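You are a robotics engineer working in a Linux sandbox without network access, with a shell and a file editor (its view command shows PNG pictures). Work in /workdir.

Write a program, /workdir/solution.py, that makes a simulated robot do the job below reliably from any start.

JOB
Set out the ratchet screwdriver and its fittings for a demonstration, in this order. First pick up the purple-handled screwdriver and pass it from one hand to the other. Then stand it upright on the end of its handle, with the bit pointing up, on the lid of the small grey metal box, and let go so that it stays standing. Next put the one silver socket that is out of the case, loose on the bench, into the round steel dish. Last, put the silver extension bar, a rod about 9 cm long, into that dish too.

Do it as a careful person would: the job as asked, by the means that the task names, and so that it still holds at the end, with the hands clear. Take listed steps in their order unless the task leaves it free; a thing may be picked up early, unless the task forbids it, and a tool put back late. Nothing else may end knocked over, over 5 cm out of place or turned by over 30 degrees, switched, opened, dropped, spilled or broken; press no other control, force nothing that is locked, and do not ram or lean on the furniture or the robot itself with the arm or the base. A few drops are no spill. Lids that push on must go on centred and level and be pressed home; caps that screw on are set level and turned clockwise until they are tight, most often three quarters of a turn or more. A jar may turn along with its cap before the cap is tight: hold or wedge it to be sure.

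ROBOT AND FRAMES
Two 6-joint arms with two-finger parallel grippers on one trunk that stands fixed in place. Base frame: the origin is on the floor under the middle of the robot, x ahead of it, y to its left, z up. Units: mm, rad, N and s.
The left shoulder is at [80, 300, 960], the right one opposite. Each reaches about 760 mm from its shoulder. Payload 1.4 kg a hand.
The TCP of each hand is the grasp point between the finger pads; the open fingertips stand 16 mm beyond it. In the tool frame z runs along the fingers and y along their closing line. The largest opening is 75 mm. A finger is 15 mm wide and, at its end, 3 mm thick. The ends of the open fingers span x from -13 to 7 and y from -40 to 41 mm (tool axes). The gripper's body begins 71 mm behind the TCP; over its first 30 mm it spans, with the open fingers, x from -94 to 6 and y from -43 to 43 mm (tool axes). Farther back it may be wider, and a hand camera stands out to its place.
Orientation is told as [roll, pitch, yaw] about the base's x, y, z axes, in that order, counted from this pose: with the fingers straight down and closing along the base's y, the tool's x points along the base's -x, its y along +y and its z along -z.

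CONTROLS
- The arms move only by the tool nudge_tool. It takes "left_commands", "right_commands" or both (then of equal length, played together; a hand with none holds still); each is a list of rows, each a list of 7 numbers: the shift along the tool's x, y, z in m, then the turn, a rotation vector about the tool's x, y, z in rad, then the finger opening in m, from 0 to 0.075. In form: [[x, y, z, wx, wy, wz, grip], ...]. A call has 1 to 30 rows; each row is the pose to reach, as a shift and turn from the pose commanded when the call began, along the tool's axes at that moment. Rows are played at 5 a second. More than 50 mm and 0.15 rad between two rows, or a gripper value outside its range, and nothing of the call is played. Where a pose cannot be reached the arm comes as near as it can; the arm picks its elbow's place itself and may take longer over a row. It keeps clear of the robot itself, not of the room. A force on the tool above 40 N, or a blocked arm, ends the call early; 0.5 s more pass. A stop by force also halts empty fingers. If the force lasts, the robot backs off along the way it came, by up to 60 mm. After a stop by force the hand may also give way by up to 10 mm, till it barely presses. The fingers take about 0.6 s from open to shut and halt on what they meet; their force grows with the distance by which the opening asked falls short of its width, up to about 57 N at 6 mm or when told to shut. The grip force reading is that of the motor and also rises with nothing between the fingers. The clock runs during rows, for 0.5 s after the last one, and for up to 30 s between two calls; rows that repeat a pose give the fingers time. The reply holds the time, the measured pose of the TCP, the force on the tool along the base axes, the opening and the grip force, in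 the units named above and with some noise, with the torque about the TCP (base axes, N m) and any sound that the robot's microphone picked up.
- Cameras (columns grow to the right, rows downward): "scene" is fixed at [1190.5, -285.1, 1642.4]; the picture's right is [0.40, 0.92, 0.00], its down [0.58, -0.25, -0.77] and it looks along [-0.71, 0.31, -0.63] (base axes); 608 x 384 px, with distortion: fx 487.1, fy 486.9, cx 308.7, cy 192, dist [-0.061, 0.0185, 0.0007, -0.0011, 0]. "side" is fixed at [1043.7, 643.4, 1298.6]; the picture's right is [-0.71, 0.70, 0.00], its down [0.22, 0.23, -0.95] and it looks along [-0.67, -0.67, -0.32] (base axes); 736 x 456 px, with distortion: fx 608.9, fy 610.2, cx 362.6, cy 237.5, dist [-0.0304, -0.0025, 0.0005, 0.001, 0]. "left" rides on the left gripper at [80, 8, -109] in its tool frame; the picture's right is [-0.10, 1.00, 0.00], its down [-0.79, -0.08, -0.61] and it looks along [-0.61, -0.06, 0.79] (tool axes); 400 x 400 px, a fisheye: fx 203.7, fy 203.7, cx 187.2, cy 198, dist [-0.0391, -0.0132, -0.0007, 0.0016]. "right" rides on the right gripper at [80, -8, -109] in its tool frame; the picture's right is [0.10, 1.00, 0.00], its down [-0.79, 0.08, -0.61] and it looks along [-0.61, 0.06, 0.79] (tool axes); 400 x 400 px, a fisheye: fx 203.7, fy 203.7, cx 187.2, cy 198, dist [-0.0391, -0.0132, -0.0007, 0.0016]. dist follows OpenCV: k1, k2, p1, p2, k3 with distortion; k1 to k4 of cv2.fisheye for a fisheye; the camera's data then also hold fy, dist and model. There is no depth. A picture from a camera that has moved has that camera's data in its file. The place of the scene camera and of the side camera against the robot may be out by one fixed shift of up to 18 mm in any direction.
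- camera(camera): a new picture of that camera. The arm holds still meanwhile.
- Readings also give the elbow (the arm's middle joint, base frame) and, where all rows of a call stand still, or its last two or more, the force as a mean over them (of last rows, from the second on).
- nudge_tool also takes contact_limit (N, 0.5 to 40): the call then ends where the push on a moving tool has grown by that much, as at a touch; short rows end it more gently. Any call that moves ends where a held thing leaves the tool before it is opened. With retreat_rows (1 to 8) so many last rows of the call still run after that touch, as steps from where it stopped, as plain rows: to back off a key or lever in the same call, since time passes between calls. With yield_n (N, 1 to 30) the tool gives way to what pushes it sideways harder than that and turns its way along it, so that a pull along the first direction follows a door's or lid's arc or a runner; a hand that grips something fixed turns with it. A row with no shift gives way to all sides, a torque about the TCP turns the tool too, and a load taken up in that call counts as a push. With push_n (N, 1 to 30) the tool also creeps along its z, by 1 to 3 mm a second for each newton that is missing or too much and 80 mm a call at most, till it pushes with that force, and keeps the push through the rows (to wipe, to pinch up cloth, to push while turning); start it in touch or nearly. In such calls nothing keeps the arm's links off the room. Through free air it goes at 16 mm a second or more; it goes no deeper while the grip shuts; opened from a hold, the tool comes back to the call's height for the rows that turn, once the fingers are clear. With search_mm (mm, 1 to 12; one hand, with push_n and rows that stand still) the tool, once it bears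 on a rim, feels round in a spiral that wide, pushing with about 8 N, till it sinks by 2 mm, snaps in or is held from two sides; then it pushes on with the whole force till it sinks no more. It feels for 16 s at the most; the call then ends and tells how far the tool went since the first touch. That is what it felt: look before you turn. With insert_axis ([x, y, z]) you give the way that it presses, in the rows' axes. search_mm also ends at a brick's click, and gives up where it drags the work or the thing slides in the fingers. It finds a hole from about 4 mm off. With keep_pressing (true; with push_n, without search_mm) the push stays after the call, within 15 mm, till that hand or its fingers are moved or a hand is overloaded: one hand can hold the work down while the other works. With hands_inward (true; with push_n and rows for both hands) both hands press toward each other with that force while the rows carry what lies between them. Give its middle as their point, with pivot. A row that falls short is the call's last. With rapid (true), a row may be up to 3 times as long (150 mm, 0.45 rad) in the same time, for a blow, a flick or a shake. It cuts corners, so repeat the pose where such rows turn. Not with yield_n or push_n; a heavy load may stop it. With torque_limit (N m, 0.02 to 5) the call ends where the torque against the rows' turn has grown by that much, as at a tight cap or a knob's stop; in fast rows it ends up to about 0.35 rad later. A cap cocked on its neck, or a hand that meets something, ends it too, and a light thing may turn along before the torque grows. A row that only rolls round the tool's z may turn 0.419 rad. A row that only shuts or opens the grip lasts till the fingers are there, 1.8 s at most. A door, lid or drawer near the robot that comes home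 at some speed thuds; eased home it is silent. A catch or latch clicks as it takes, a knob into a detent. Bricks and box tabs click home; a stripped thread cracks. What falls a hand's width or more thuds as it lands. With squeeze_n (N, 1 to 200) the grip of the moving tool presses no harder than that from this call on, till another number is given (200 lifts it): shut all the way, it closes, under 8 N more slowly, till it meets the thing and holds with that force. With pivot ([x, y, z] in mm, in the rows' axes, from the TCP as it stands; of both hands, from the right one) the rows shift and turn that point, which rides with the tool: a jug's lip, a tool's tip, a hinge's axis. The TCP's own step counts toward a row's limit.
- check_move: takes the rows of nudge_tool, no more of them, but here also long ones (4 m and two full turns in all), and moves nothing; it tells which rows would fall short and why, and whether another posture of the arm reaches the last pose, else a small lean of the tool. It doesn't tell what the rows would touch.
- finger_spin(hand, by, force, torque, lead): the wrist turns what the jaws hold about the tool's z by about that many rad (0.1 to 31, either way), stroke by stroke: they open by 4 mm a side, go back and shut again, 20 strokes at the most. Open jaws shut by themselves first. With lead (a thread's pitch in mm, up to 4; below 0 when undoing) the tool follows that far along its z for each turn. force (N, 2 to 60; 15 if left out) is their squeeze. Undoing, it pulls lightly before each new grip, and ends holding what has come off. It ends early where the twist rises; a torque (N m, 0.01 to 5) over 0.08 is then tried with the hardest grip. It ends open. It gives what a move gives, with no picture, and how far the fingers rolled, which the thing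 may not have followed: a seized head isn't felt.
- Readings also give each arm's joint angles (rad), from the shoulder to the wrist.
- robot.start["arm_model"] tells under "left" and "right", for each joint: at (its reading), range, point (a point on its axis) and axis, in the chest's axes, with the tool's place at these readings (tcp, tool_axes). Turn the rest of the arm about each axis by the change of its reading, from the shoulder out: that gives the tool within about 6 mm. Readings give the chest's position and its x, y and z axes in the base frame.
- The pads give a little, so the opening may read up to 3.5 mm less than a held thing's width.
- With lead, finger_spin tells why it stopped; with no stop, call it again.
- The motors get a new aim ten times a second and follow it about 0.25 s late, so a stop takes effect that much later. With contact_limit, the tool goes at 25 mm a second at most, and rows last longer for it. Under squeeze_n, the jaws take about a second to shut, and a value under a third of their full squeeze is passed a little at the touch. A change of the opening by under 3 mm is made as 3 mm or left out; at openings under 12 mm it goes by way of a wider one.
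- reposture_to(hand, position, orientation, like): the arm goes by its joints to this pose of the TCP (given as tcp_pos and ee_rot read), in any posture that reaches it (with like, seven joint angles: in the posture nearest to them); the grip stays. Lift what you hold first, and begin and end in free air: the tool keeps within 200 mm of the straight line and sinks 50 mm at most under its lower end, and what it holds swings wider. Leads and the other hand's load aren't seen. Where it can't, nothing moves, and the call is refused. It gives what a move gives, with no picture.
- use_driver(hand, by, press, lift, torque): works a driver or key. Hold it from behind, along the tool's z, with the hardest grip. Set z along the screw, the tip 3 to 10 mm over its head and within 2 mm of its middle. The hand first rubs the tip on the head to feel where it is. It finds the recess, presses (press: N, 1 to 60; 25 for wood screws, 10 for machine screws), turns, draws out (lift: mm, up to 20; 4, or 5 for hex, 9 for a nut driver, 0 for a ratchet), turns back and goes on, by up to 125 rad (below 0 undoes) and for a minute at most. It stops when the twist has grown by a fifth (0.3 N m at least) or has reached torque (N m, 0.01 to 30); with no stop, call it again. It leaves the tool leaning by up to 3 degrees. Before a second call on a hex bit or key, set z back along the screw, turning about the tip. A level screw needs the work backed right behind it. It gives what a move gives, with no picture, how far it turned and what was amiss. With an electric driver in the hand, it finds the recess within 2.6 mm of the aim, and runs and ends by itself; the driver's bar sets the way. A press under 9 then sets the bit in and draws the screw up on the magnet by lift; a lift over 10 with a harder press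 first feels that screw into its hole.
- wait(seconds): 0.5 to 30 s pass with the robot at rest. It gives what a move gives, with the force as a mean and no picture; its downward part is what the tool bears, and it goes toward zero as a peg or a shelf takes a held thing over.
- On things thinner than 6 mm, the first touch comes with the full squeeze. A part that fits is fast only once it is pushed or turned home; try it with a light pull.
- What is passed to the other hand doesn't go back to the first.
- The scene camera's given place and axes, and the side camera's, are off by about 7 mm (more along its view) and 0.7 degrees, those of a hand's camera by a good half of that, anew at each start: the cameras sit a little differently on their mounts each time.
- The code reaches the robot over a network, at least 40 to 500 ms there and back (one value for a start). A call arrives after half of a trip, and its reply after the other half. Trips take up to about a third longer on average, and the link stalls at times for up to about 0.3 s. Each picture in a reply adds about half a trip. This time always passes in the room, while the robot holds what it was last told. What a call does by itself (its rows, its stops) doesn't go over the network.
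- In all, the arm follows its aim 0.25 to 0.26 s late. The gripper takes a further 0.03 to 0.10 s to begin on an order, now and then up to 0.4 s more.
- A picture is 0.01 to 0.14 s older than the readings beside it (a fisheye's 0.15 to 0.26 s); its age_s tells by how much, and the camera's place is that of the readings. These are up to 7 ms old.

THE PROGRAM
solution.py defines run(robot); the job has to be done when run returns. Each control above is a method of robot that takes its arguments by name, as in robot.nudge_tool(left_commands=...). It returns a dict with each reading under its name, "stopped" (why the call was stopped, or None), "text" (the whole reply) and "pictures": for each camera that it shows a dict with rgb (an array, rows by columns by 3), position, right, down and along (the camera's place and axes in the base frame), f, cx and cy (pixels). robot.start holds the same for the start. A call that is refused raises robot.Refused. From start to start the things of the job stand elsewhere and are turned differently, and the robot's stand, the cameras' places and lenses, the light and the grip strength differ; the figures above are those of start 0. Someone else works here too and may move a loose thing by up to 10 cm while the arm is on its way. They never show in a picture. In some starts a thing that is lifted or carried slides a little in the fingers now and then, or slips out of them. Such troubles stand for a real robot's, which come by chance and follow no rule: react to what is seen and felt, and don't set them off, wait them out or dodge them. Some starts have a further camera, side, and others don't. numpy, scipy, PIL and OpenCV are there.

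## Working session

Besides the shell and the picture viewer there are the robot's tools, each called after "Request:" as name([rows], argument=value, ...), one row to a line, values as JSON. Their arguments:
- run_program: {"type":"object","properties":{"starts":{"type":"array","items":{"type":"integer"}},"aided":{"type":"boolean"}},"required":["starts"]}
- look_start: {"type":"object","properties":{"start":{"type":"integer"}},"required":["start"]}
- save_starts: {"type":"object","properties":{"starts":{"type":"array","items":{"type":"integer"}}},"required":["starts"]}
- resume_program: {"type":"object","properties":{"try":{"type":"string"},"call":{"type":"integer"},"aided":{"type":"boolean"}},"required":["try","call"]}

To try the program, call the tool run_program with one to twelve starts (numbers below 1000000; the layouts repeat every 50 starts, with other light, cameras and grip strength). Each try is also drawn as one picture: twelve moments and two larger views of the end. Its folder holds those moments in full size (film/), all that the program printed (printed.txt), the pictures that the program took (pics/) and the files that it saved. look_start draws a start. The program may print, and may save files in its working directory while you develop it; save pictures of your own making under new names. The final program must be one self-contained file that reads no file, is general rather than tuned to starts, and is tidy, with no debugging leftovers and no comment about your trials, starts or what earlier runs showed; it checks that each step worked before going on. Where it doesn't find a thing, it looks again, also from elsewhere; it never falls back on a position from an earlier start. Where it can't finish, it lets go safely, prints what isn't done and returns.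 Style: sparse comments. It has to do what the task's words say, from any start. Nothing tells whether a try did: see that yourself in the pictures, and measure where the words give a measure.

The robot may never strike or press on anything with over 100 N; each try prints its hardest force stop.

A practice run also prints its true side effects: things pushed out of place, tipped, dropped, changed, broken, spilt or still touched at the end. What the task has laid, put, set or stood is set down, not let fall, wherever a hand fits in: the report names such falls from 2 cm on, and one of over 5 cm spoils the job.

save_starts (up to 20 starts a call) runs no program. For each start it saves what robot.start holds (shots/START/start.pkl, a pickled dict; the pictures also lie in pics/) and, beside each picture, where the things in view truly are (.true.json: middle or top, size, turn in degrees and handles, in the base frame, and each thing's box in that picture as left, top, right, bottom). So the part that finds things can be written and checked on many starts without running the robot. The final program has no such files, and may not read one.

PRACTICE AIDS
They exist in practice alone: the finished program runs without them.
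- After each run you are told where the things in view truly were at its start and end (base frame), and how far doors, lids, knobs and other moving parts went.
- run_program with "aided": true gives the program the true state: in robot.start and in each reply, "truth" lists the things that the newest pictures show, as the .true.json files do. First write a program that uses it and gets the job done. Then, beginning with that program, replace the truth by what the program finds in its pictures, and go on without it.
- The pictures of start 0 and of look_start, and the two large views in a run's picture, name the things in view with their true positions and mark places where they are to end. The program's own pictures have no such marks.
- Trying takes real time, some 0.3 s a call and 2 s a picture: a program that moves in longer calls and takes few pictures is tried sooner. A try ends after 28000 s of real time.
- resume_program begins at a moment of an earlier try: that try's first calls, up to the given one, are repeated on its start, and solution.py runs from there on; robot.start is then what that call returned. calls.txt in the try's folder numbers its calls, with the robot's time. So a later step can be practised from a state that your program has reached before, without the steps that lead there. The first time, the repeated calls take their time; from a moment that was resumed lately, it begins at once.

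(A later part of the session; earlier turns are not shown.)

```bash
cd /workdir && cat src/20_shapes.py src/30_view.py
```

```text
# ---------------------------------------------------------------- shapes

BOX = np.array([60, 40, (LID - BENCH) / 2])
# Round things as cylinders along their own z: from, to, radius.
SECTIONS = dict(driver=[(0, 8, 13), (8, 121.5, 17), (121.5, 220, 5)], socket=[(-12.5, 12.5, 9)],
                bar=[(-44.5, 0, 6), (0, 44.5, 4.6)], dish=[(0, DISH_RIM - BENCH, 76)])
HANDLE = [(9, 14.8), (15, 15.7), (25, 16.4), (38, 16.7), (55, 16.2), (70, 14.7), (85, 13.6), (95, 14.4), (103, 16.5)]
FINGER = np.array([(7.7, 22.9, -53.4), (7.4, 18.6, -40.4), (7.2, 12.9, -26.4), (6.9, 7, -11.4), (6.6, 4.9, 1.6),
                   (6.4, 2.7, 15), (6.3, 0.6, 16.5), (3.6, 0, 16.6), (-4.9, 0, 16.2), (-11.4, 0, 9.2),
                   (-19.7, 0, -0.9), (-26.1, 0, -11.1), (-34.2, 0, -24.2), (-44.7, 0, -39.4)])


def skin(name):
    """Points on a thing's surface, in convex groups."""
    if name == 'box':
        return [np.stack(grid((-1, 1), (-1, 1), (0, 2)), 1) * BOX]
    groups = []
    for low, high, radius in SECTIONS[name]:
        angle, height = grid(np.arange(8) * np.pi / 4, np.linspace(low, high, 2 + int((high - low) / 30)))
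        groups.append(np.c_[radius * np.cos(angle), radius * np.sin(angle), height])
    return groups


def distance(name, T, points):
    x, y, z = np.moveaxis((points - T[:3, 3]) @ T[:3, :3], -1, 0)

    def outside(*excess):
        return np.sqrt(sum(np.maximum(e, 0) ** 2 for e in excess)) + np.minimum(np.max(excess, 0), 0)

    if name == 'box':
        return outside(np.abs(x) - BOX[0], np.abs(y) - BOX[1], z - 2 * BOX[2])
    rho = np.hypot(x, y)
    if name == 'dish':
        floor, rim = DISH_FLOOR - BENCH, DISH_RIM - BENCH - 1
        up = np.clip(z, 0, rim)
        wall = np.hypot(rho - np.interp(up, [floor, rim], [66, 74]), z - up) - 2
        return np.minimum(wall, outside(rho - 66, z - floor))
    return np.min([outside(rho - r, np.maximum(low - z, z - high)) for low, high, r in SECTIONS[name]], 0)


# An outline is rows of: point, tangent, direction into the thing, colour expected there.
STRIPED, METAL, PURPLE, DARK, ANY = range(5)


def edge_rows(points, tangent, inward, colour):
    return np.hstack(np.broadcast_arrays(points, tangent, inward) + (np.full((len(points), 1), colour),))


def flanks(eye, profile, colour, step):
    """Both sides of the silhouette of a turned part, given as (height, radius) pairs."""
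    heights, radii = np.array(profile, float).T
    s = np.arange(heights[0], heights[-1] + 0.01, step)
    r = np.interp(s, heights, radii)
    slope = np.gradient(r, s)
    cos = (r + slope * (eye[2] - s)) / np.hypot(*eye[:2])
    s, r, slope, cos = (v[np.abs(cos) < 0.9] for v in (s, r, slope, cos))
    rows = []
    for side in (-1, 1):
        angle = np.arctan2(eye[1], eye[0]) + side * np.arccos(cos)
        out = np.c_[np.cos(angle), np.sin(angle), 0 * s]
        rows.append(edge_rows(out * r[:, None] + s[:, None] * Z, out * slope[:, None] + Z, -out, colour))
    return np.vstack(rows)


def ring(eye, height, radius, colour, count, arc=np.pi, far=False, inward=None):
    angle = np.arctan2(eye[1], eye[0]) + np.pi * far + arc * np.linspace(-1, 1, count, endpoint=arc < np.pi)
    out = np.c_[np.cos(angle), np.sin(angle), 0 * angle]
    return edge_rows(out * radius + height * Z, np.cross(Z, out), -out if inward is None else inward, colour)


def rod_end(eye, height, radius, count):
    side = np.sign(height)
    return ring(eye, height, radius, METAL, count, 1.1, side * (eye[2] - height) > 0, -side * Z)


def driver_outline(eye):
    rows = np.vstack([
        flanks(eye, HANDLE, STRIPED, 3), flanks(eye, [(111, 17), (119, 17)], ANY, 4),
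        flanks(eye, [(130, 3.7), (178, 3.7)], ANY, 4), flanks(eye, [(184, 5), (205, 5)], ANY, 3),
        ring(eye, 7.5, 14.5, PURPLE, 13, 1.0, inward=Z), ring(eye, 107.3, 16.8, PURPLE, 13, 1.0, inward=-Z)])
    for height, radius in (*HANDLE, (107, 16.5), (121, 17)):
        way = (height - rows[:, 2:3]) / (eye[2] - rows[:, 2:3])
        crossing = np.linalg.norm(rows[:, :2] + way * (eye[:2] - rows[:, :2]), axis=1)
        rows = rows[(way[:, 0] < 0.01) | (way[:, 0] > 1) | (crossing > radius - 0.3)]
    return rows


def socket_outline(eye):
    rows = [flanks(eye, [(-10, 8.8), (10, 8.8)], METAL, 2), rod_end(eye, -11.8, 8.8, 11), rod_end(eye, 11.8, 8.8, 11)]
    if abs(unit(eye)[2]) > 0.35:
        rows.append(ring(eye, 12.5 * np.sign(eye[2]), 6.9, ANY, 14))
    return np.vstack(rows)


def bar_outline(eye):
    return np.vstack([flanks(eye, [(-40, 5.6), (-4, 5.6)], METAL, 3), flanks(eye, [(3, 4.2), (39, 4.0)], METAL, 3),
                      rod_end(eye, -42.6, 5.6, 8), rod_end(eye, 42.6, 4.0, 8)])


def dish_outline(eye):
    return np.vstack([ring(eye, 41.8, 74.3, METAL, 64), ring(eye, 14.5, 62.3, ANY, 14, 0.9, True)])


def box_outline(eye):
    middle, rows = BOX[2] * Z, []
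    for along, u, v in ((0, 1, 2), (1, 0, 2), (2, 0, 1)):
        for su, sv in ((-1, -1), (-1, 1), (1, -1), (1, 1)):
            faces = sum(s * (eye - middle)[k] > BOX[k] for k, s in ((u, su), (v, sv)))
            if faces == 1 or (faces == 2 and along < 2):
                out = su * np.eye(3)[u] + sv * np.eye(3)[v]
                run = np.arange(7 - BOX[along], BOX[along] - 6, 5)[:, None] * np.eye(3)[along]
                corner = middle + out * (BOX - (0.6 if along == 2 else 0))
                rows.append(edge_rows(corner + run, np.eye(3)[along], -out, METAL if faces == 1 else ANY))
    return np.vstack(rows)


def fingers_outline(eye):
    rows = []
    for side in (-1, 1):
        corners = (FINGER + WIDE / 2 * Y) * [1, side, 1]
        for a, b in zip(corners, corners[1:]):
            points = a + np.array([[1], [3], [5]]) / 6 * (b - a)
            rows.append(edge_rows(points, unit(b - a), [0, side * 42, -15] - (a + b) / 2, DARK))
    return np.vstack(rows)


OUTLINES = dict(box=box_outline, dish=dish_outline, driver=driver_outline, bar=bar_outline, socket=socket_outline)


# ---------------------------------------------------------------- pictures

AREA = np.array([[280, -700], [920, 500]])
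# Seen from above: height, half length, half width, corner radius, gap to the plain bench around it.
MARKS = dict(box=(LID, 60, 40, 4, 4), dish=(DISH_RIM, 75, 75, 75, 4), socket=(BENCH + 20, 9, 9, 9, 9),
             bar=(BENCH + 6, 44, 5, 2, 7), driver=(BENCH + 16, 50, 14, 6, 10))


def resting(name, x, y, yaw):
    """The ways in which a thing seen at this spot can rest on the bench."""
    if name == 'driver':
        return [lying(x - 57 * np.cos(yaw), y - 57 * np.sin(yaw), BENCH + 14.5, yaw, 0.03)]
    if name == 'bar':
        return [lying(x, y, BENCH + 5.8, a, -0.03) for a in (yaw, yaw + np.pi)]
    if name == 'socket':
        return [pose([x, y, BENCH + 12.5])] + [lying(x, y, BENCH + 9, a) for a in np.arange(4) * np.pi / 4]
    return [pose([x, y, BENCH], about(Z, yaw))]


def sample(image, uv):
    flat = uv.reshape(-1, uv.shape[-2], 2).astype(np.float32)
    values = cv2.remap(image, flat, None, cv2.INTER_LINEAR, borderMode=cv2.BORDER_REPLICATE)
    return values.reshape(uv.shape[:-1] + image.shape[2:])


def blur(jacobian):
    """By what factor an edge is less certain for being so close that a shape's own error shows."""
    return np.hypot(0.95, 0.5 * np.linalg.norm(jacobian[:, :3], axis=1))


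class View:
    def __init__(self, name, picture):
        self.name, self.lens = name, picture
        axes = np.array([picture['right'], picture['down'], picture['along']]).T
        self.stated = pose(picture['position'], Rotation.from_matrix(axes).as_matrix())
        self.camera = self.stated
        self.rgb = cv2.GaussianBlur(picture['rgb'].astype(np.float32), (0, 0), 0.6)
        r, g, b = np.log(self.rgb + 8).transpose(2, 0, 1)
        v, u = np.indices(g.shape)
        self.field = (np.hypot(u - picture['cx'], v - picture['cy']) < 207) | (picture['model'] != 'fisheye')
        self.cover([])
        warm = r - b
        wood = (warm > 0.25) & (r > g) & (g > b) & (g > np.log(60)) & (self.rgb[..., 0] < 250)
        self.usable = wood.mean() > 0.04 or name in HANDS
        tan, tint, light = (np.median(c[wood]) if wood.any() else 0.0 for c in (warm, g - (r + b) / 2, g))
        metal = np.clip((tan - warm - 0.04) / 0.3, 0, 1)
        purple = np.clip((np.minimum(r, b + 0.1) - g + tint - 0.1) / 0.25, 0, 1)
        striped = cv2.dilate(purple, cv2.getStructuringElement(cv2.MORPH_ELLIPSE, (7, 7)))
        self.colours = np.dstack([striped, metal * (1 - purple), purple, light - g]).astype(np.float32)

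    @property
    def eye(self):
        return self.camera[:3, 3]

    def project(self, points):
        x, y, z = np.moveaxis((points - self.eye) @ self.camera[:3, :3], -1, 0)
        k = self.lens['dist']
        if self.lens['model'] == 'fisheye':
            r = np.maximum(np.hypot(x, y), 1e-9)
            t = np.minimum(np.arctan2(r, z), 1.5)
            scale = t * np.polyval([k[3], k[2], k[1], k[0], 1], t * t) / r
            u, v = x * scale, y * scale
        else:
            x, y = (np.clip(c / np.maximum(z, 1), -1.5, 1.5) for c in (x, y))
            r2 = x * x + y * y
            scale = np.polyval([k[4], k[1], k[0], 1], r2)
            u = x * scale + 2 * k[2] * x * y + k[3] * (r2 + 2 * x * x)
            v = y * scale + 2 * k[3] * x * y + k[2] * (r2 + 2 * y * y)
        return np.stack([self.lens['cx'] + self.lens['f'] * u, self.lens['cy'] + self.lens['fy'] * v], -1)

    def cover(self, groups):
        """Leave out of account what lies behind these convex groups of balls."""
        self.free = self.field.astype(np.float32)
        angle = np.arange(8) * np.pi / 4
        for centres, radii in groups:
            ahead = unit(centres - self.eye) @ self.camera[:3, 2] > 0.25
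            rims = np.c_[np.cos(angle), np.sin(angle)] @ self.camera[:3, :2].T * radii[ahead, None, None]
            if ahead.any():
                uv = self.project(centres[ahead, None] + rims).reshape(-1, 2)
                cv2.fillConvexPoly(self.free, cv2.convexHull(np.rint(uv).astype(np.int32)), 0)

    def shows(self, uv):
        inside = np.all((uv > 2) & (uv < np.array(self.free.shape[::-1]) - 3), -1)
        return inside & (sample(self.free, uv) > 0.9)

    def hues(self, x, y, z):
        """How metal, purple and dark these places are, and whether they are seen."""
        uv = self.project(np.stack(np.broadcast_arrays(x, y, z), -1))
        seen = self.shows(uv).astype(np.float32)
        return *np.moveaxis(sample(self.colours, uv)[..., METAL:], -1, 0) * seen, seen

    def brink(self):
        """Where the bench's near edge runs."""
        x, y = np.meshgrid(np.arange(AREA[0, 0], 390, 3.0), np.arange(*AREA[:, 1], 8.0), indexing='ij')
        metal, purple, dark, seen = self.hues(x, y, BENCH)
        plain = (seen * (metal + purple < 0.3) * (dark < 0.6)).sum(1)
        return x[(seen.sum(1) > 10) & (plain < 0.4 * seen.sum(1)), 0].max(initial=AREA[0, 0])

    def shaft(self, x, y):
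        """How plainly a shaft leads away from a handle at this spot, and its bearing."""
        yaw, run = np.arange(120)[:, None] * np.pi / 60, np.arange(85, 155, 7)
        cos, sin = np.cos(yaw), np.sin(yaw)
        middle, *beside = (self.hues(x + run * cos - side * sin, y + run * sin + side * cos, BENCH + 19)
                           for side in (0, -25, 25))
        clutter = np.maximum(*(metal + purple + 1 - seen for metal, purple, _, seen in beside))
        line = (middle[0] - clutter).mean(1)
        return line.max(), yaw[line.argmax(), 0]

    def scan(self, name, area, brink):
        """Likely resting poses of a thing, from its colour against the plain bench around it."""
        height, length, width, corner, gap = MARKS[name]
        cell = 4 if length > 55 else 2
        x, y = np.meshgrid(*(np.arange(low, high, cell, float) for low, high in area.T), indexing='ij')
        metal, purple, dark, seen = self.hues(x, y, height)
        seen *= x + (x - self.eye[0]) * (height - BENCH) / max(self.eye[2] - height, 1) > brink + 4
        span = int((np.hypot(length, width) + gap + 14) / cell)
        u, v = np.mgrid[-span:span + 1, -span:span + 1] * cell

        def mean(value, zone):
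            return cv2.filter2D(value, -1, zone / zone.sum(), borderType=cv2.BORDER_CONSTANT)

        yaws, scores = np.arange(18 if length != width else 1) * np.pi / 18, []
        for yaw in yaws:
            a, b = np.abs(u * np.cos(yaw) + v * np.sin(yaw)), np.abs(v * np.cos(yaw) - u * np.sin(yaw))
            out = np.hypot(np.maximum(a - length + corner, 0), np.maximum(b - width + corner, 0)) - corner
            around = (out > gap) & (out < gap + 14)
            share = mean(seen, around) + 0.01
            clutter = (mean((metal + purple) * seen, around) + 0.03) / share
            own = purple if name == 'driver' else metal * (seen if length < 45 else 0.4 + 0.6 * seen)
            scores.append(mean(own, out < 0) - clutter * (1 if length > 45 else 2))
        best, turned = np.max(scores, 0), yaws[np.argmax(scores, 0)]
        if name == 'socket':
            best = np.minimum(best, 3 * (cv2.dilate(dark, np.uint8(out < 0)) - mean(dark * seen, around) / share))
        reach = np.hypot(x - BASES['left'][0], np.abs(y) - BASES['left'][1])
        grazed = self.eye[2] - BENCH < 0.25 * np.hypot(x - self.eye[0], y - self.eye[1])
        best[(x < brink + 5) | (reach > 740 + 100 * (name == 'dish')) | grazed] = 0
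        found = []
        for _ in range(4):
            at = np.unravel_index(best.argmax(), best.shape)
            mark, yaw = best[at], turned[at]
            if name == 'driver':
                line, yaw = self.shaft(x[at], y[at])
                mark = min(mark, line)
            if mark > 0.2:
                found += [(mark, T) for T in resting(name, x[at], y[at], yaw)]
            best[np.hypot(x - x[at], y - y[at]) < length + 10] = 0
        return found

    def detail(self, dish):
        """The fine pattern of light and dark seen through the dish's opening."""
        x, y = np.mgrid[-66:67:2, -66:67:2]
        dark = sample(self.colours, self.project(np.dstack([x, y, 0 * x + DISH_RIM - BENCH]) + dish[:3, 3]))[..., DARK]
        return (cv2.GaussianBlur(dark, (0, 0), 0.8) - cv2.GaussianBlur(dark, (0, 0), 3)) * (np.hypot(x, y) < 66)

    def edges(self, uv, normal, colour, reach):
        """Place and weight of the edges that cross each normal, which points out of the thing."""
        steps = np.arange(-reach - 2.5, reach + 2.6, 0.5)
        line = uv[:, None] + steps[:, None] * normal[:, None]
        side = normal[:, None, ::-1] * [1, -1]
        rgb = sum(sample(self.rgb, line + k * side) for k in (-1, 0, 1)) / 3
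        change = rgb[:, 2:] - rgb[:, :-2]
        mean = change.mean(-1)
        size = np.sqrt(mean ** 2 + 3 * ((change - mean[..., None]) ** 2).sum(-1))
        before, here, after = size[:, 3:-5], size[:, 4:-4], size[:, 5:-3]
        peak = (here > before) & (here >= after)
        place = steps[5:-5] + 0.25 * (before - after) / np.minimum(before - 2 * here + after, -1e-6) * peak
        contrast = (here / (0.03 * rgb[:, 5:-5].mean(-1) + 1.5)) ** 2
        across = np.where(colour == STRIPED, 5, 2)[:, None, None]
        inner, outer = (sample(self.colours, line[:, 5:-5] + k * normal[:, None]) for k in (-2, across))
        step = (inner - outer)[np.arange(len(uv)), :, colour % ANY]
        faint, strong = np.clip(0.5 + 1.5 * step, 0.15, 1), np.clip(0.1 + 2 * step, 0.05, 1)
        match = np.choose(colour[:, None], [strong, faint, strong, strong, 0.7])
        return place, peak * match * contrast / (1 + contrast)

    def silhouette(self, outline, T):
        """The outline's points, their outward normals in the picture, and the colours expected inside."""
        rows = outline(apply(inv(T), self.eye[None])[0])
        points, tangent, inward = apply(T, rows[:, :3]), rows[:, 3:6] @ T[:3, :3].T, rows[:, 6:9] @ T[:3, :3].T
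        uv = self.project(points)
        normal = unit(self.project(points + 0.1 * tangent) - uv)[:, ::-1] * [1, -1]
        normal *= np.where(((self.project(points + 0.1 * inward) - uv) * normal).sum(1) > 0, -1, 1)[:, None]
        return points, normal, rows[:, 9].astype(int)

    def contrast(self, name, T, moves, width):
        """How much more of a thing's colour lies inside its outline than outside, after each of these moves."""
        points, normal, colour = self.silhouette(OUTLINES[name], T)
        uv, normal = self.project(apply(moves, points[colour != ANY])), normal[colour != ANY]
        hue = cv2.GaussianBlur(self.colours[..., PURPLE if name == 'driver' else METAL] * self.free, (0, 0), width / 2)
        inner, outer = uv - 0.7 * width * normal, uv + 1.3 * width * normal
        return ((sample(hue, inner) - sample(hue, outer)) * self.shows(outer)).sum(1) / max(len(normal), 1)

    def trace(self, outline, T):
        """Visible outline points with their normals, and how far a twist of T moves them along those."""
        points, normal, colour = self.silhouette(outline, T)
        uv = self.project(points)
        slide = np.stack([((self.project(points + 0.1 * axis) - uv) * normal).sum(1) * 10 for axis in np.eye(3)], 1)
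        seen = self.shows(uv)
        jacobian = np.hstack([slide, np.cross(points - T[:3, 3], slide)])
        return uv[seen], normal[seen], colour[seen], jacobian[seen], seen.mean()

    def fit(self, outline, prior, spread, start, limit):
        """Fit an outline to the picture's edges: its pose, the information gained, the share that matches."""
        rng = np.random.default_rng(0)
        firmness, T = inv(spread), start
        jacobian = self.trace(outline, T)[3]
        first = np.clip(2.5 * np.sqrt((jacobian @ spread * jacobian).sum(1).max(initial=0)), 4, limit)
        last = np.rint(2 * blur(jacobian).max(initial=1))
        for reach in [r for r in np.rint(first / [1, 2, 4, 8]) if r > last] + [last]:
            uv, normal, colour, jacobian, share = self.trace(outline, T)
            if share < 0.35:
                return T, np.zeros((6, 6)), 0.0
            place, weight = self.edges(uv, normal, colour, reach)
            away, gain, twist = twist_to(prior, T), 25 / len(uv), np.zeros(6)
            slack = blur(jacobian)[:, None]
            if reach > last:
                offsets = np.arange(-reach - 1, reach + 1.1, 0.5)
                misfit = (place[:, None] - offsets[:, None]) / slack[..., None]
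                table = (weight[:, None] * np.exp(-misfit ** 2 / 1.5)).max(-1)
                table[:, [0, -1]] = 0
                scatter = inv(firmness + jacobian.T @ jacobian / len(uv) * 12 / reach ** 2)
                for count in (2000, 600, 400, 300, 300):
                    steps = rng.multivariate_normal(np.zeros(6), scatter, count)
                    tries = twist + steps * rng.uniform(0.2, 1.4, (count, 1))
                    cell = np.clip(np.rint((tries @ jacobian.T - offsets[0]) * 2), 0, len(offsets) - 1).astype(int)
                    score = 3 * gain * table[np.arange(len(uv)), cell].sum(1)
                    score -= 0.5 * ((tries + away) @ firmness * (tries + away)).sum(1)
                    best = tries[np.argsort(-score)[:20]]
                    twist, scatter = best[0], 0.8 * np.cov(best.T) + 0.15 * scatter
            for width in (1.0, 0.8, 0.7, 0.7):
                moved = jacobian @ twist
                near = weight * np.exp(-0.5 * ((place - moved[:, None]) / (width * slack)) ** 2)
                chosen = np.arange(len(uv)), near.argmax(1)
                weighted = jacobian * near[chosen][:, None] * gain / (0.4 * slack) ** 2
                information = weighted.T @ jacobian
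                twist = np.linalg.solve(information + firmness, weighted.T @ place[chosen] - firmness @ away)
            T = twisted(T, twist)
        return T, information, float(near[chosen].mean())
```

```bash
cd /workdir && cat src/40_world.py src/60_rig.py
```

```text
# ---------------------------------------------------------------- what is known

PLAY, DRIFT = np.radians([0.15, 0.15])
ARM_DOUBTS = {'': np.diag(np.radians([0.4, 0.3, 0.3, 2.8, 1.5, 2.1]) ** 2), ' play': PLAY ** 2 * np.eye(6),
              ' base': doubt([2, 2, 1.5], 0.2), ' eye': doubt([2.5, 2.5, 4.8], 0.35)}
DOUBTS = {'scene eye': doubt([11, 11, 14], 0.6), 'side eye': doubt([11, 11, 14], 0.6),
          **{hand + part: spread for hand in HANDS for part, spread in ARM_DOUBTS.items()}}
# The joints' errors shift the tool little at the arm's home pose.
HOME = {hand: inverse(hand, facing([300, 300 * SIDE[hand], 885], 0, 0)) for hand in HANDS}
ZEROING = {hand: rates(hand, HOME[hand]) * np.repeat([-0.91, 0], 3) for hand in HANDS}
LEAN = np.array([-1.7, 0.5, 1.4, 0, -0.01, 0])
COMPASS = np.vstack([Z, about(Z, np.arange(72) * np.pi / 36) @ X])
SLOT = {name: slice(6 * i, 6 * i + 6) for i, name in enumerate([*DOUBTS, *OUTLINES])}
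SLANT = dict(driver=2.5, socket=4, bar=3, dish=0.6, box=0.6, fingers=0.5)
MATCH = dict(driver=0.4, socket=0.42, bar=0.42, dish=0.5, box=0.48)


class World:
    """Kalman filter over the errors of the joints and cameras and the poses of the things."""

    def __init__(self):
        self.state = np.zeros(6 * len(SLOT))
        self.spread = np.zeros((len(self.state),) * 2)
        for name, block in DOUBTS.items():
            self.spread[SLOT[name], SLOT[name]] = block
        self.joints, self.sag, self.opening = {}, {}, {}
        self.things, self.holder, self.merit, self.brinks = {}, {}, {}, {}
        self.blanks = {name: [] for name in OUTLINES}  # places where a thing seemed to be and was not
        self.loose = set()  # things that have been in a hand, and so may be anywhere

    def read(self, reply):
        for hand in HANDS:
            axes = Rotation.from_euler('xyz', reply[hand + '_ee_rot']).as_matrix() * [-1, 1, -1]
            q = inverse(hand, pose(reply[hand + '_tcp_pos'], axes))
            moved = np.abs(q - self.joints.get(hand, q))
            play, keep = SLOT[hand + ' play'], np.ones(len(self.state))
            keep[play] = np.exp(-moved / 0.05)
            self.state *= keep
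            self.spread *= np.outer(keep, keep)
            self.spread[play, play] += np.diag(1 - keep[play] ** 2) * PLAY ** 2
            self.spread[SLOT[hand], SLOT[hand]] += np.diag(moved) * DRIFT ** 2
            self.joints[hand], self.opening[hand] = q, reply[hand + '_grip_width']
            self.sag[hand] = DROOP - SOFTNESS * rates(hand, q, HEFT)[:, 2]

    def errors(self, hand, state=None):
        """How an arm's base is displaced, and how far its joints stand from their readings."""
        state = self.state if state is None else state
        fixed, base = state[..., SLOT[hand]], pose(BASES[hand])
        footing = twisted(base, LEAN + state[..., SLOT[hand + ' base']] + fixed @ ZEROING[hand]) @ inv(base)
        return footing, fixed + state[..., SLOT[hand + ' play']] + self.sag[hand]

    def frames(self, hand, q, state=None):
        footing, offset = self.errors(hand, state)
        return [footing @ T for T in links(hand, q + offset)]

    def solve(self, hand, tool):
        """The joint readings at which the tool truly has this pose."""
        footing, offset = self.errors(hand)
        return inverse(hand, inv(footing) @ tool) - offset

    def tool(self, hand, state=None):
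        return self.frames(hand, self.joints[hand], state)[3]

    def balls(self, hand, q=None, opening=None):
        frames = self.frames(hand, self.joints[hand] if q is None else q)
        return [(apply(frames[link], balls[:, :3]), balls[:, 3])
                for link, balls in arm_parts(self.opening[hand] if opening is None else opening)]

    def camera(self, view, state):
        T, error = view.stated, state[..., SLOT[view.name + ' eye']]
        if view.name in HANDS:
            T = self.tool(view.name, state) @ inv(forward(view.name, self.joints[view.name])) @ T
        return T @ pose(error[..., :3], turn(error[..., 3:]))

    def thing(self, name, state=None):
        T = twisted(self.things[name], (self.state if state is None else state)[..., SLOT[name]])
        return self.tool(self.holder[name], state) @ T if name in self.holder else T

    def held_by(self, hand):
        return next((name for name, holder in self.holder.items() if holder == hand), None)

    def in_hand(self, name):
        return twisted(self.things[name], self.state[SLOT[name]])

    def forget(self, name):
        for record in (self.things, self.holder, self.merit):
            record.pop(name, None)
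        self.state[SLOT[name]] = self.spread[SLOT[name]] = self.spread[:, SLOT[name]] = 0

    def put(self, name, T, spread):
        self.forget(name)
        self.things[name], self.spread[SLOT[name], SLOT[name]] = T, spread

    def grip(self, name, hand):
        """The pads centre the thing's axis between them."""
        T = inv(self.tool(hand)) @ self.thing(name)
        along, flat = T[:3, 3] @ T[:3, 2], unit(T[:3, 2] * [1, 0, 1])
        place = (T[:3, 3] - along * T[:3, 2]) * [1, 0, 1] + along * flat
        self.put(name, pose(place, aligning(T[:3, 2], flat) @ T[:3, :3]), doubt(0.5, 1.0))
        self.holder[name] = hand
        self.loose.add(name)
        self.loosen(name, 3, 4)

    def loosen(self, name, shift, degrees):
        """Allow for a slide between the pads."""
        lever = np.eye(6)
        lever[:3, 3:] = -skew(self.in_hand(name)[:3, 3])
        self.spread[SLOT[name], SLOT[name]] += lever @ doubt([shift, 0, shift], [0, degrees, 0]) @ lever.T

    def expect(self, view, name, where):
        """The pose at which something should appear, its change with the state, and its spread."""
        states = self.state + np.vstack([0 * self.state, 1e-4 * np.eye(len(self.state))])
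        cameras = self.camera(view, states)
        view.camera = cameras[0]
        T = cameras[0] @ inv(cameras) @ where(states)
        turns = Rotation.from_matrix(T[1:, :3, :3] @ T[0, :3, :3].T).as_rotvec()
        change = np.c_[T[1:, :3, 3] - T[0, :3, 3], turns].T / 1e-4
        return T[0], change, change @ self.spread @ change.T + fit_noise(view, name, T[0])

    def measure(self, view, name, where, start=None, limit=12):
        prior, change, spread = self.expect(view, name, where)
        T, information, match = view.fit(OUTLINES.get(name, fingers_outline), prior, spread,
                                         prior if start is None else start, limit)
        gain = self.spread @ change.T @ inv(spread)
        self.state += gain @ twist_to(prior, T)
        self.spread -= gain @ (spread - inv(inv(spread) + information)) @ gain.T
        return match

    def calibrate(self, view):
        trial = copy.deepcopy(self)
        view.cover([])
        if trial.measure(view, 'fingers', lambda state: trial.tool(view.name, state)) > 0.5:
            vars(self).update(vars(trial))

    def screen(self, view, name=None, T=None):
        """Mask the arms and the other things: those that may hide the thing at T, or for a search all of them."""
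        view.camera = self.camera(view, self.state)
        groups = [(centres, radii + (1.5 if hand == view.name else 18 if T is None else 4)) for hand in HANDS
                  for centres, radii in self.balls(hand)]
        things = [(apply(self.thing(other), points), np.full(len(points), 5.0))
                  for other in self.things if other != name for points in skin(other)]
        if T is None:
            return view.cover(groups + things)
        own = apply(T, np.vstack(skin(name)))
        depth = np.linalg.norm(own - view.eye, axis=1).mean()
        sight = (np.vstack([own, view.eye]) @ COMPASS.T).min(0) + 4
        view.cover([group for group in groups if np.linalg.norm(group[0] - view.eye, axis=1).min() < depth]
                   + [group for group in things if ((group[0] @ COMPASS.T).max(0) > sight).all()])

    def propped(self, name, T):
        """Whether a thing that has fallen here may have come to rest on the box."""
        return (name in self.loose and 'box' in self.things and T[2, 3] < LID
                and distance('box', self.thing('box'), apply(T, np.vstack(skin(name)))).min() < 15)

    def attempt(self, view, name, start=None):
        """A copy of the world with the thing fitted, where it is expected or from another start."""
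        trial = copy.deepcopy(self)

        def where(state):
            return trial.thing(name, state)

        if start is not None:
            if name in self.things:
                prior, _, spread = self.expect(view, name, where)
                start = pose(start[:3, 3], nearest_axes(name, start, prior))
                away = twist_to(prior, start)
            if name not in self.things or away @ inv(spread + doubt(3, 3)) @ away > 16:
                rise, tilt = (25, 14) if self.propped(name, start) else (0.6, 0.4)
                trial.put(name, start, doubt([30, 30, rise], [tilt, tilt, 20]))
        self.screen(view, name, trial.thing(name) if start is None else start)
        return trial.measure(view, name, where, start, 24 if start is None else 9), trial

    def locate(self, view, name, search):
        """Refine the thing's pose from a picture, or find it anew on the bench; tell how well it matched."""
        match, best = self.attempt(view, name) if name in self.things else (0.0, None)
        if name in self.holder:
            slid = copy.deepcopy(self)
            slid.loosen(name, 9, 12)
            rival, trial = slid.attempt(view, name)
            if rival > max(match + 0.05, MATCH[name] + 0.08):
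                match, best = rival, trial
        elif search:
            match, best = self.search(view, name, match) or (match, best)
        if match <= MATCH[name]:
            return 0.0
        vars(self).update(vars(best))
        return match

    def search(self, view, name, match):
        """The best fit anywhere on the bench, if it beats what speaks for the thing's known place."""
        view.camera = self.camera(view, self.state)
        area, starts, found, leader = AREA, [], None, MATCH[name] + 0.2
        spot = self.thing(name)[:2, 3] if name in self.things else np.zeros(2)
        known = self.merit.get(name, 0) + 0.05
        if match > MATCH[name]:
            area, leader = np.clip(spot + [[-170], [170]], *AREA), match + 0.4
        elif name in self.things and view.trace(OUTLINES[name], self.thing(name))[4] < 0.7:
            leader = max(leader, known)
        elif name == 'socket' and name in self.things:
            starts = [(0.25, T) for T in resting(name, *spot, 0)]
        elif name == 'driver' and name in self.loose and 'box' in self.things:
            starts = [(0.25, pose(lid_point(self, place))) for place in SPOTS]
        self.screen(view, name)
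        brink = max([view.brink(), *(x for camera, x in self.brinks.items() if camera != view.name)])
        for mark, start in view.scan(name, area, brink) + starts:
            rival, trial = self.attempt(view, name, start)
            merit = rival + 0.4 * mark - 0.08 * (name == 'socket' and start[2, 2] < 0.5)
            merit -= 0.3 * (1 - view.trace(OUTLINES[name], start)[4])
            merit -= 0.2 * any(np.linalg.norm(start[:2, 3] - blank) < 30 for blank in self.blanks[name])
            if rival > MATCH[name] and merit > max(leader, known * (np.linalg.norm(start[:2, 3] - spot) > 170)):
                leader, found = merit, (rival, trial)
                trial.merit[name] = merit
        return found

    def register(self, view):
        """Guess afresh how a hand is turned: so that the things' colours fall inside their outlines in its picture."""
        hand, slot, rng = view.name, SLOT[view.name], np.random.default_rng(0)
        self.state[slot] = self.spread[slot] = self.spread[:, slot] = 0
        view.camera = self.camera(view, self.state)
        view.cover(self.balls(hand))
        prior = DOUBTS[hand]
        best, scatter = np.zeros((1, 6)), 2 * prior
        for count, width in ((5000, 4), (1500, 3), (800, 2), (800, 2)):
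            states = np.tile(self.state, (count, 1))
            states[:, slot] = rng.multivariate_normal(best[0], scatter, count)
            moves = view.camera @ inv(self.camera(view, states))
            score = sum(view.contrast(name, self.thing(name), moves, width) for name in self.things)
            score -= 0.006 * (states[:, slot] ** 2 / np.diag(prior)).sum(1)
            best = states[np.argsort(-score)[:25], slot]
            scatter = np.cov(best.T) + 0.1 * scatter
        axes = rates(hand, self.joints[hand])[:, 3:].T
        gain = prior @ axes.T @ inv(axes @ prior @ axes.T + np.radians(1) ** 2 * np.eye(3)) @ axes
        self.state[slot], self.spread[slot, slot] = gain @ best[0], prior - gain @ prior


def fit_noise(view, name, T):
    """What a fit may be out by, however sharp the edges: most of all in depth and in slant."""
    arm = T[:3, 2] * (65 if name == 'driver' else 0)
    sight = T[:3, 3] + arm - view.eye
    along = np.outer(unit(sight), unit(sight))
    noise, lever = doubt(0.4, 0.2), np.eye(6)
    noise[:3, :3] += sight @ sight * (0.012 ** 2 * along + (0.6 / view.lens['f']) ** 2 * (np.eye(3) - along))
    noise[3:, 3:] += np.radians(SLANT[name]) ** 2 * (np.eye(3) - along)
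    lever[:3, 3:] = skew(arm)
    return lever @ noise @ lever.T


def nearest_axes(name, T, reference):
    """Of the axes that show the thing as T does, those nearest to the reference's."""
    if name == 'box':
        return T[:3, :3] @ about(Z, np.pi * (T[:3, 0] @ reference[:3, 0] < 0))
    axis = T[:3, 2] * (-1 if name == 'socket' and T[:3, 2] @ reference[:3, 2] < 0 else 1)
    return aligning(reference[:3, 2], axis) @ reference[:3, :3]


# ---------------------------------------------------------------- moving and looking

WIDTHS = dict(driver=(25, 36), socket=(13.5, 27), bar=(5.5, 13.5))


class Rig:
    def __init__(self, robot):
        self.robot, self.world = robot, World()
        self.world.read(robot.start)
        self.fixed = [name for name in robot.start['pictures'] if name not in HANDS]
        self.aim = {hand: forward(hand, self.world.joints[hand]) for hand in HANDS}
        self.lag = {hand: np.zeros(6) for hand in HANDS}
        self.jaws, self.gape = dict.fromkeys(HANDS, WIDE), dict.fromkeys(HANDS, WIDE)
        self.upset = set()
        self.reply, self.view = robot.start, None

    def note(self, hand, reply, moved=True):
        self.reply = reply
        self.world.read(reply)
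        halted = reply['stopped'] or (moved and 'out of reach' in reply['text'] and 'out of reach')
        for arm in HANDS:
            if reply['stopped'] or (halted and arm == hand):
                self.aim[arm] = forward(arm, self.world.joints[arm])
                self.upset.add(arm)
            self.lag[arm] = np.clip(inverse(arm, self.aim[arm]) - self.world.joints[arm], -0.09, 0.09)
        for name, holder in list(self.world.holder.items()):
            if self.jaws[holder] == 0 and self.world.opening[holder] < WIDTHS[name][0] - 2:
                self.world.forget(name)
                raise Trouble(f'the {name} has left the {holder} hand')
        if halted:
            raise Trouble(f'the {hand} arm was halted: {halted}')

    def play(self, hand, poses, **options):
        poses = np.concatenate([poses, poses[-1:], poses[-1:]])
        for batch in np.array_split(poses, np.ceil(len(poses) / 30)):
            steps = inv(self.aim[hand]) @ batch
            rows = np.c_[steps[:, :3, 3] / 1000, Rotation.from_matrix(steps[:, :3, :3]).as_rotvec(),
                         np.full(len(batch), self.jaws[hand] / 1000)]
            reply = self.robot.nudge_tool(**{hand + '_commands': rows.tolist()}, **options)
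            self.aim[hand] = batch[-1]
            self.note(hand, reply, np.abs(rows[:, :6]).max() > 1e-6)

    def command(self, hand, q):
        """The joint angles to ask for, so that the arm comes to rest at these readings."""
        asked = q + self.lag[hand]
        asked += max(LOWEST[2] - 0.03 - asked[2], 0) * np.array([0, -0.5, 1, -0.5, 0, 0])
        return np.clip(asked, LOWEST - 0.05, HIGHEST + 0.05)

    def travel(self, hand, tool, near=None):
        """Go to a tool pose round whatever is in the way."""
        way = route(self.world, hand, self.world.solve(hand, tool), self.world.opening[hand], near)
        stops = [inverse(hand, self.aim[hand])] + [self.command(hand, q) for q in way]
        fine = forward(hand, np.vstack([np.linspace(a, b, 200) for a, b in zip(stops, stops[1:])]))
        steps = inv(fine[:-1]) @ fine[1:]
        effort = np.maximum(np.linalg.norm(steps[:, :3, 3], axis=1) / 30,
                            Rotation.from_matrix(steps[:, :3, :3]).magnitude() / 0.1).cumsum()
        share = np.linspace(0, 1, 3 + int(1.25 * effort[-1]))[1:]
        share -= 0.25 * np.sin(2 * np.pi * share) / (2 * np.pi)
        self.play(hand, fine[1:][np.searchsorted(effort, share * effort[-1]).clip(max=len(effort) - 1)])

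    def shift(self, hand, q, step):
        twist = twist_to(self.aim[hand], forward(hand, self.command(hand, q)))
        count = 1 + int(max(np.linalg.norm(twist[:3]) / step, np.linalg.norm(twist[3:]) / 0.07))
        self.play(hand, twisted(self.aim[hand], np.linspace(0, twist, count + 1)[1:]))

    def slide(self, hand, tool, step=14, within=np.inf, tries=4):
        """Go straight to a tool pose, and correct until it is reached within so many mm."""
        for _ in range(tries):
            self.shift(hand, self.world.solve(hand, tool), step)
            if apart_by(self.world.tool(hand), tool) < within:
                return

    def lower(self, hand, tool, within=1.6):
        """Go down to a tool pose. Friction makes corrections jerky, so they are damped and never go back up."""
        for damping in (0, 120, 120, 120, 120):
            q = self.world.joints[hand]
            motion = rates(hand, q) * np.repeat([1, 100], 3)
            gain = np.linalg.solve(motion @ motion.T + damping ** 2 * np.eye(6), motion @ motion.T)
            self.shift(hand, q + gain @ (self.world.solve(hand, shifted(tool, 0.5 * Z)) - q), 5)
            if self.world.tool(hand)[2, 3] < tool[2, 3] + within:
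                return

    def clasp(self, hand, opening, squeeze=200):
        self.jaws[hand], self.gape[hand] = opening, opening or self.gape[hand]
        self.play(hand, self.aim[hand][None], squeeze_n=squeeze)

    def unload(self, hand, name):
        """Let go of a thing that has been set down and catch it again at once: the arm relaxes, the thing settles."""
        world = self.world
        T, slack = world.thing(name), (world.opening[hand] + 4.5) / 1000
        rows = [[0] * 6 + [opening] for opening in (slack, 0, 0, slack, 0, 0)]
        self.note(hand, self.robot.nudge_tool(**{hand + '_commands': rows}), False)
        world.put(name, T, doubt(1, 1))
        world.grip(name, hand)

    def realign(self, hand):
        """Make the robot's commanded pose the known one again; the hand must be in free air."""
        T = self.aim[hand]
        self.upset.discard(hand)
        angles = Rotation.from_matrix(T[:3, :3] * [-1, 1, -1]).as_euler('xyz')
        try:
            reply = self.robot.reposture_to(hand=hand, position=T[:3, 3].tolist(), orientation=angles.tolist(),
                                            like=list(self.reply[hand + '_joint angles']))
        except self.robot.Refused:
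            return
        self.note(hand, reply)

    def look(self, camera, names, search=(), picture=None, afresh=False):
        """Take a picture and tell which of these things it shows; those in search may be anywhere."""
        world = self.world
        view = self.view = View(camera, picture or self.robot.camera(camera=camera)['pictures'][camera])
        if not view.usable:
            return set()
        if camera in HANDS and world.opening[camera] > WIDE - 1:
            world.calibrate(view)
        if afresh and len(world.things) > 1:
            world.register(view)
        seen = {name for name in OUTLINES if name in names and (name in search or name in world.things)
                and world.locate(view, name, name in search)}
        world.screen(view)
        if camera in self.fixed:
            world.brinks[camera] = view.brink()
        return seen


def apart_by(A, B):
    twist = twist_to(A, B)
    return max(np.linalg.norm(twist[:3]), 100 * np.linalg.norm(twist[3:]))
```

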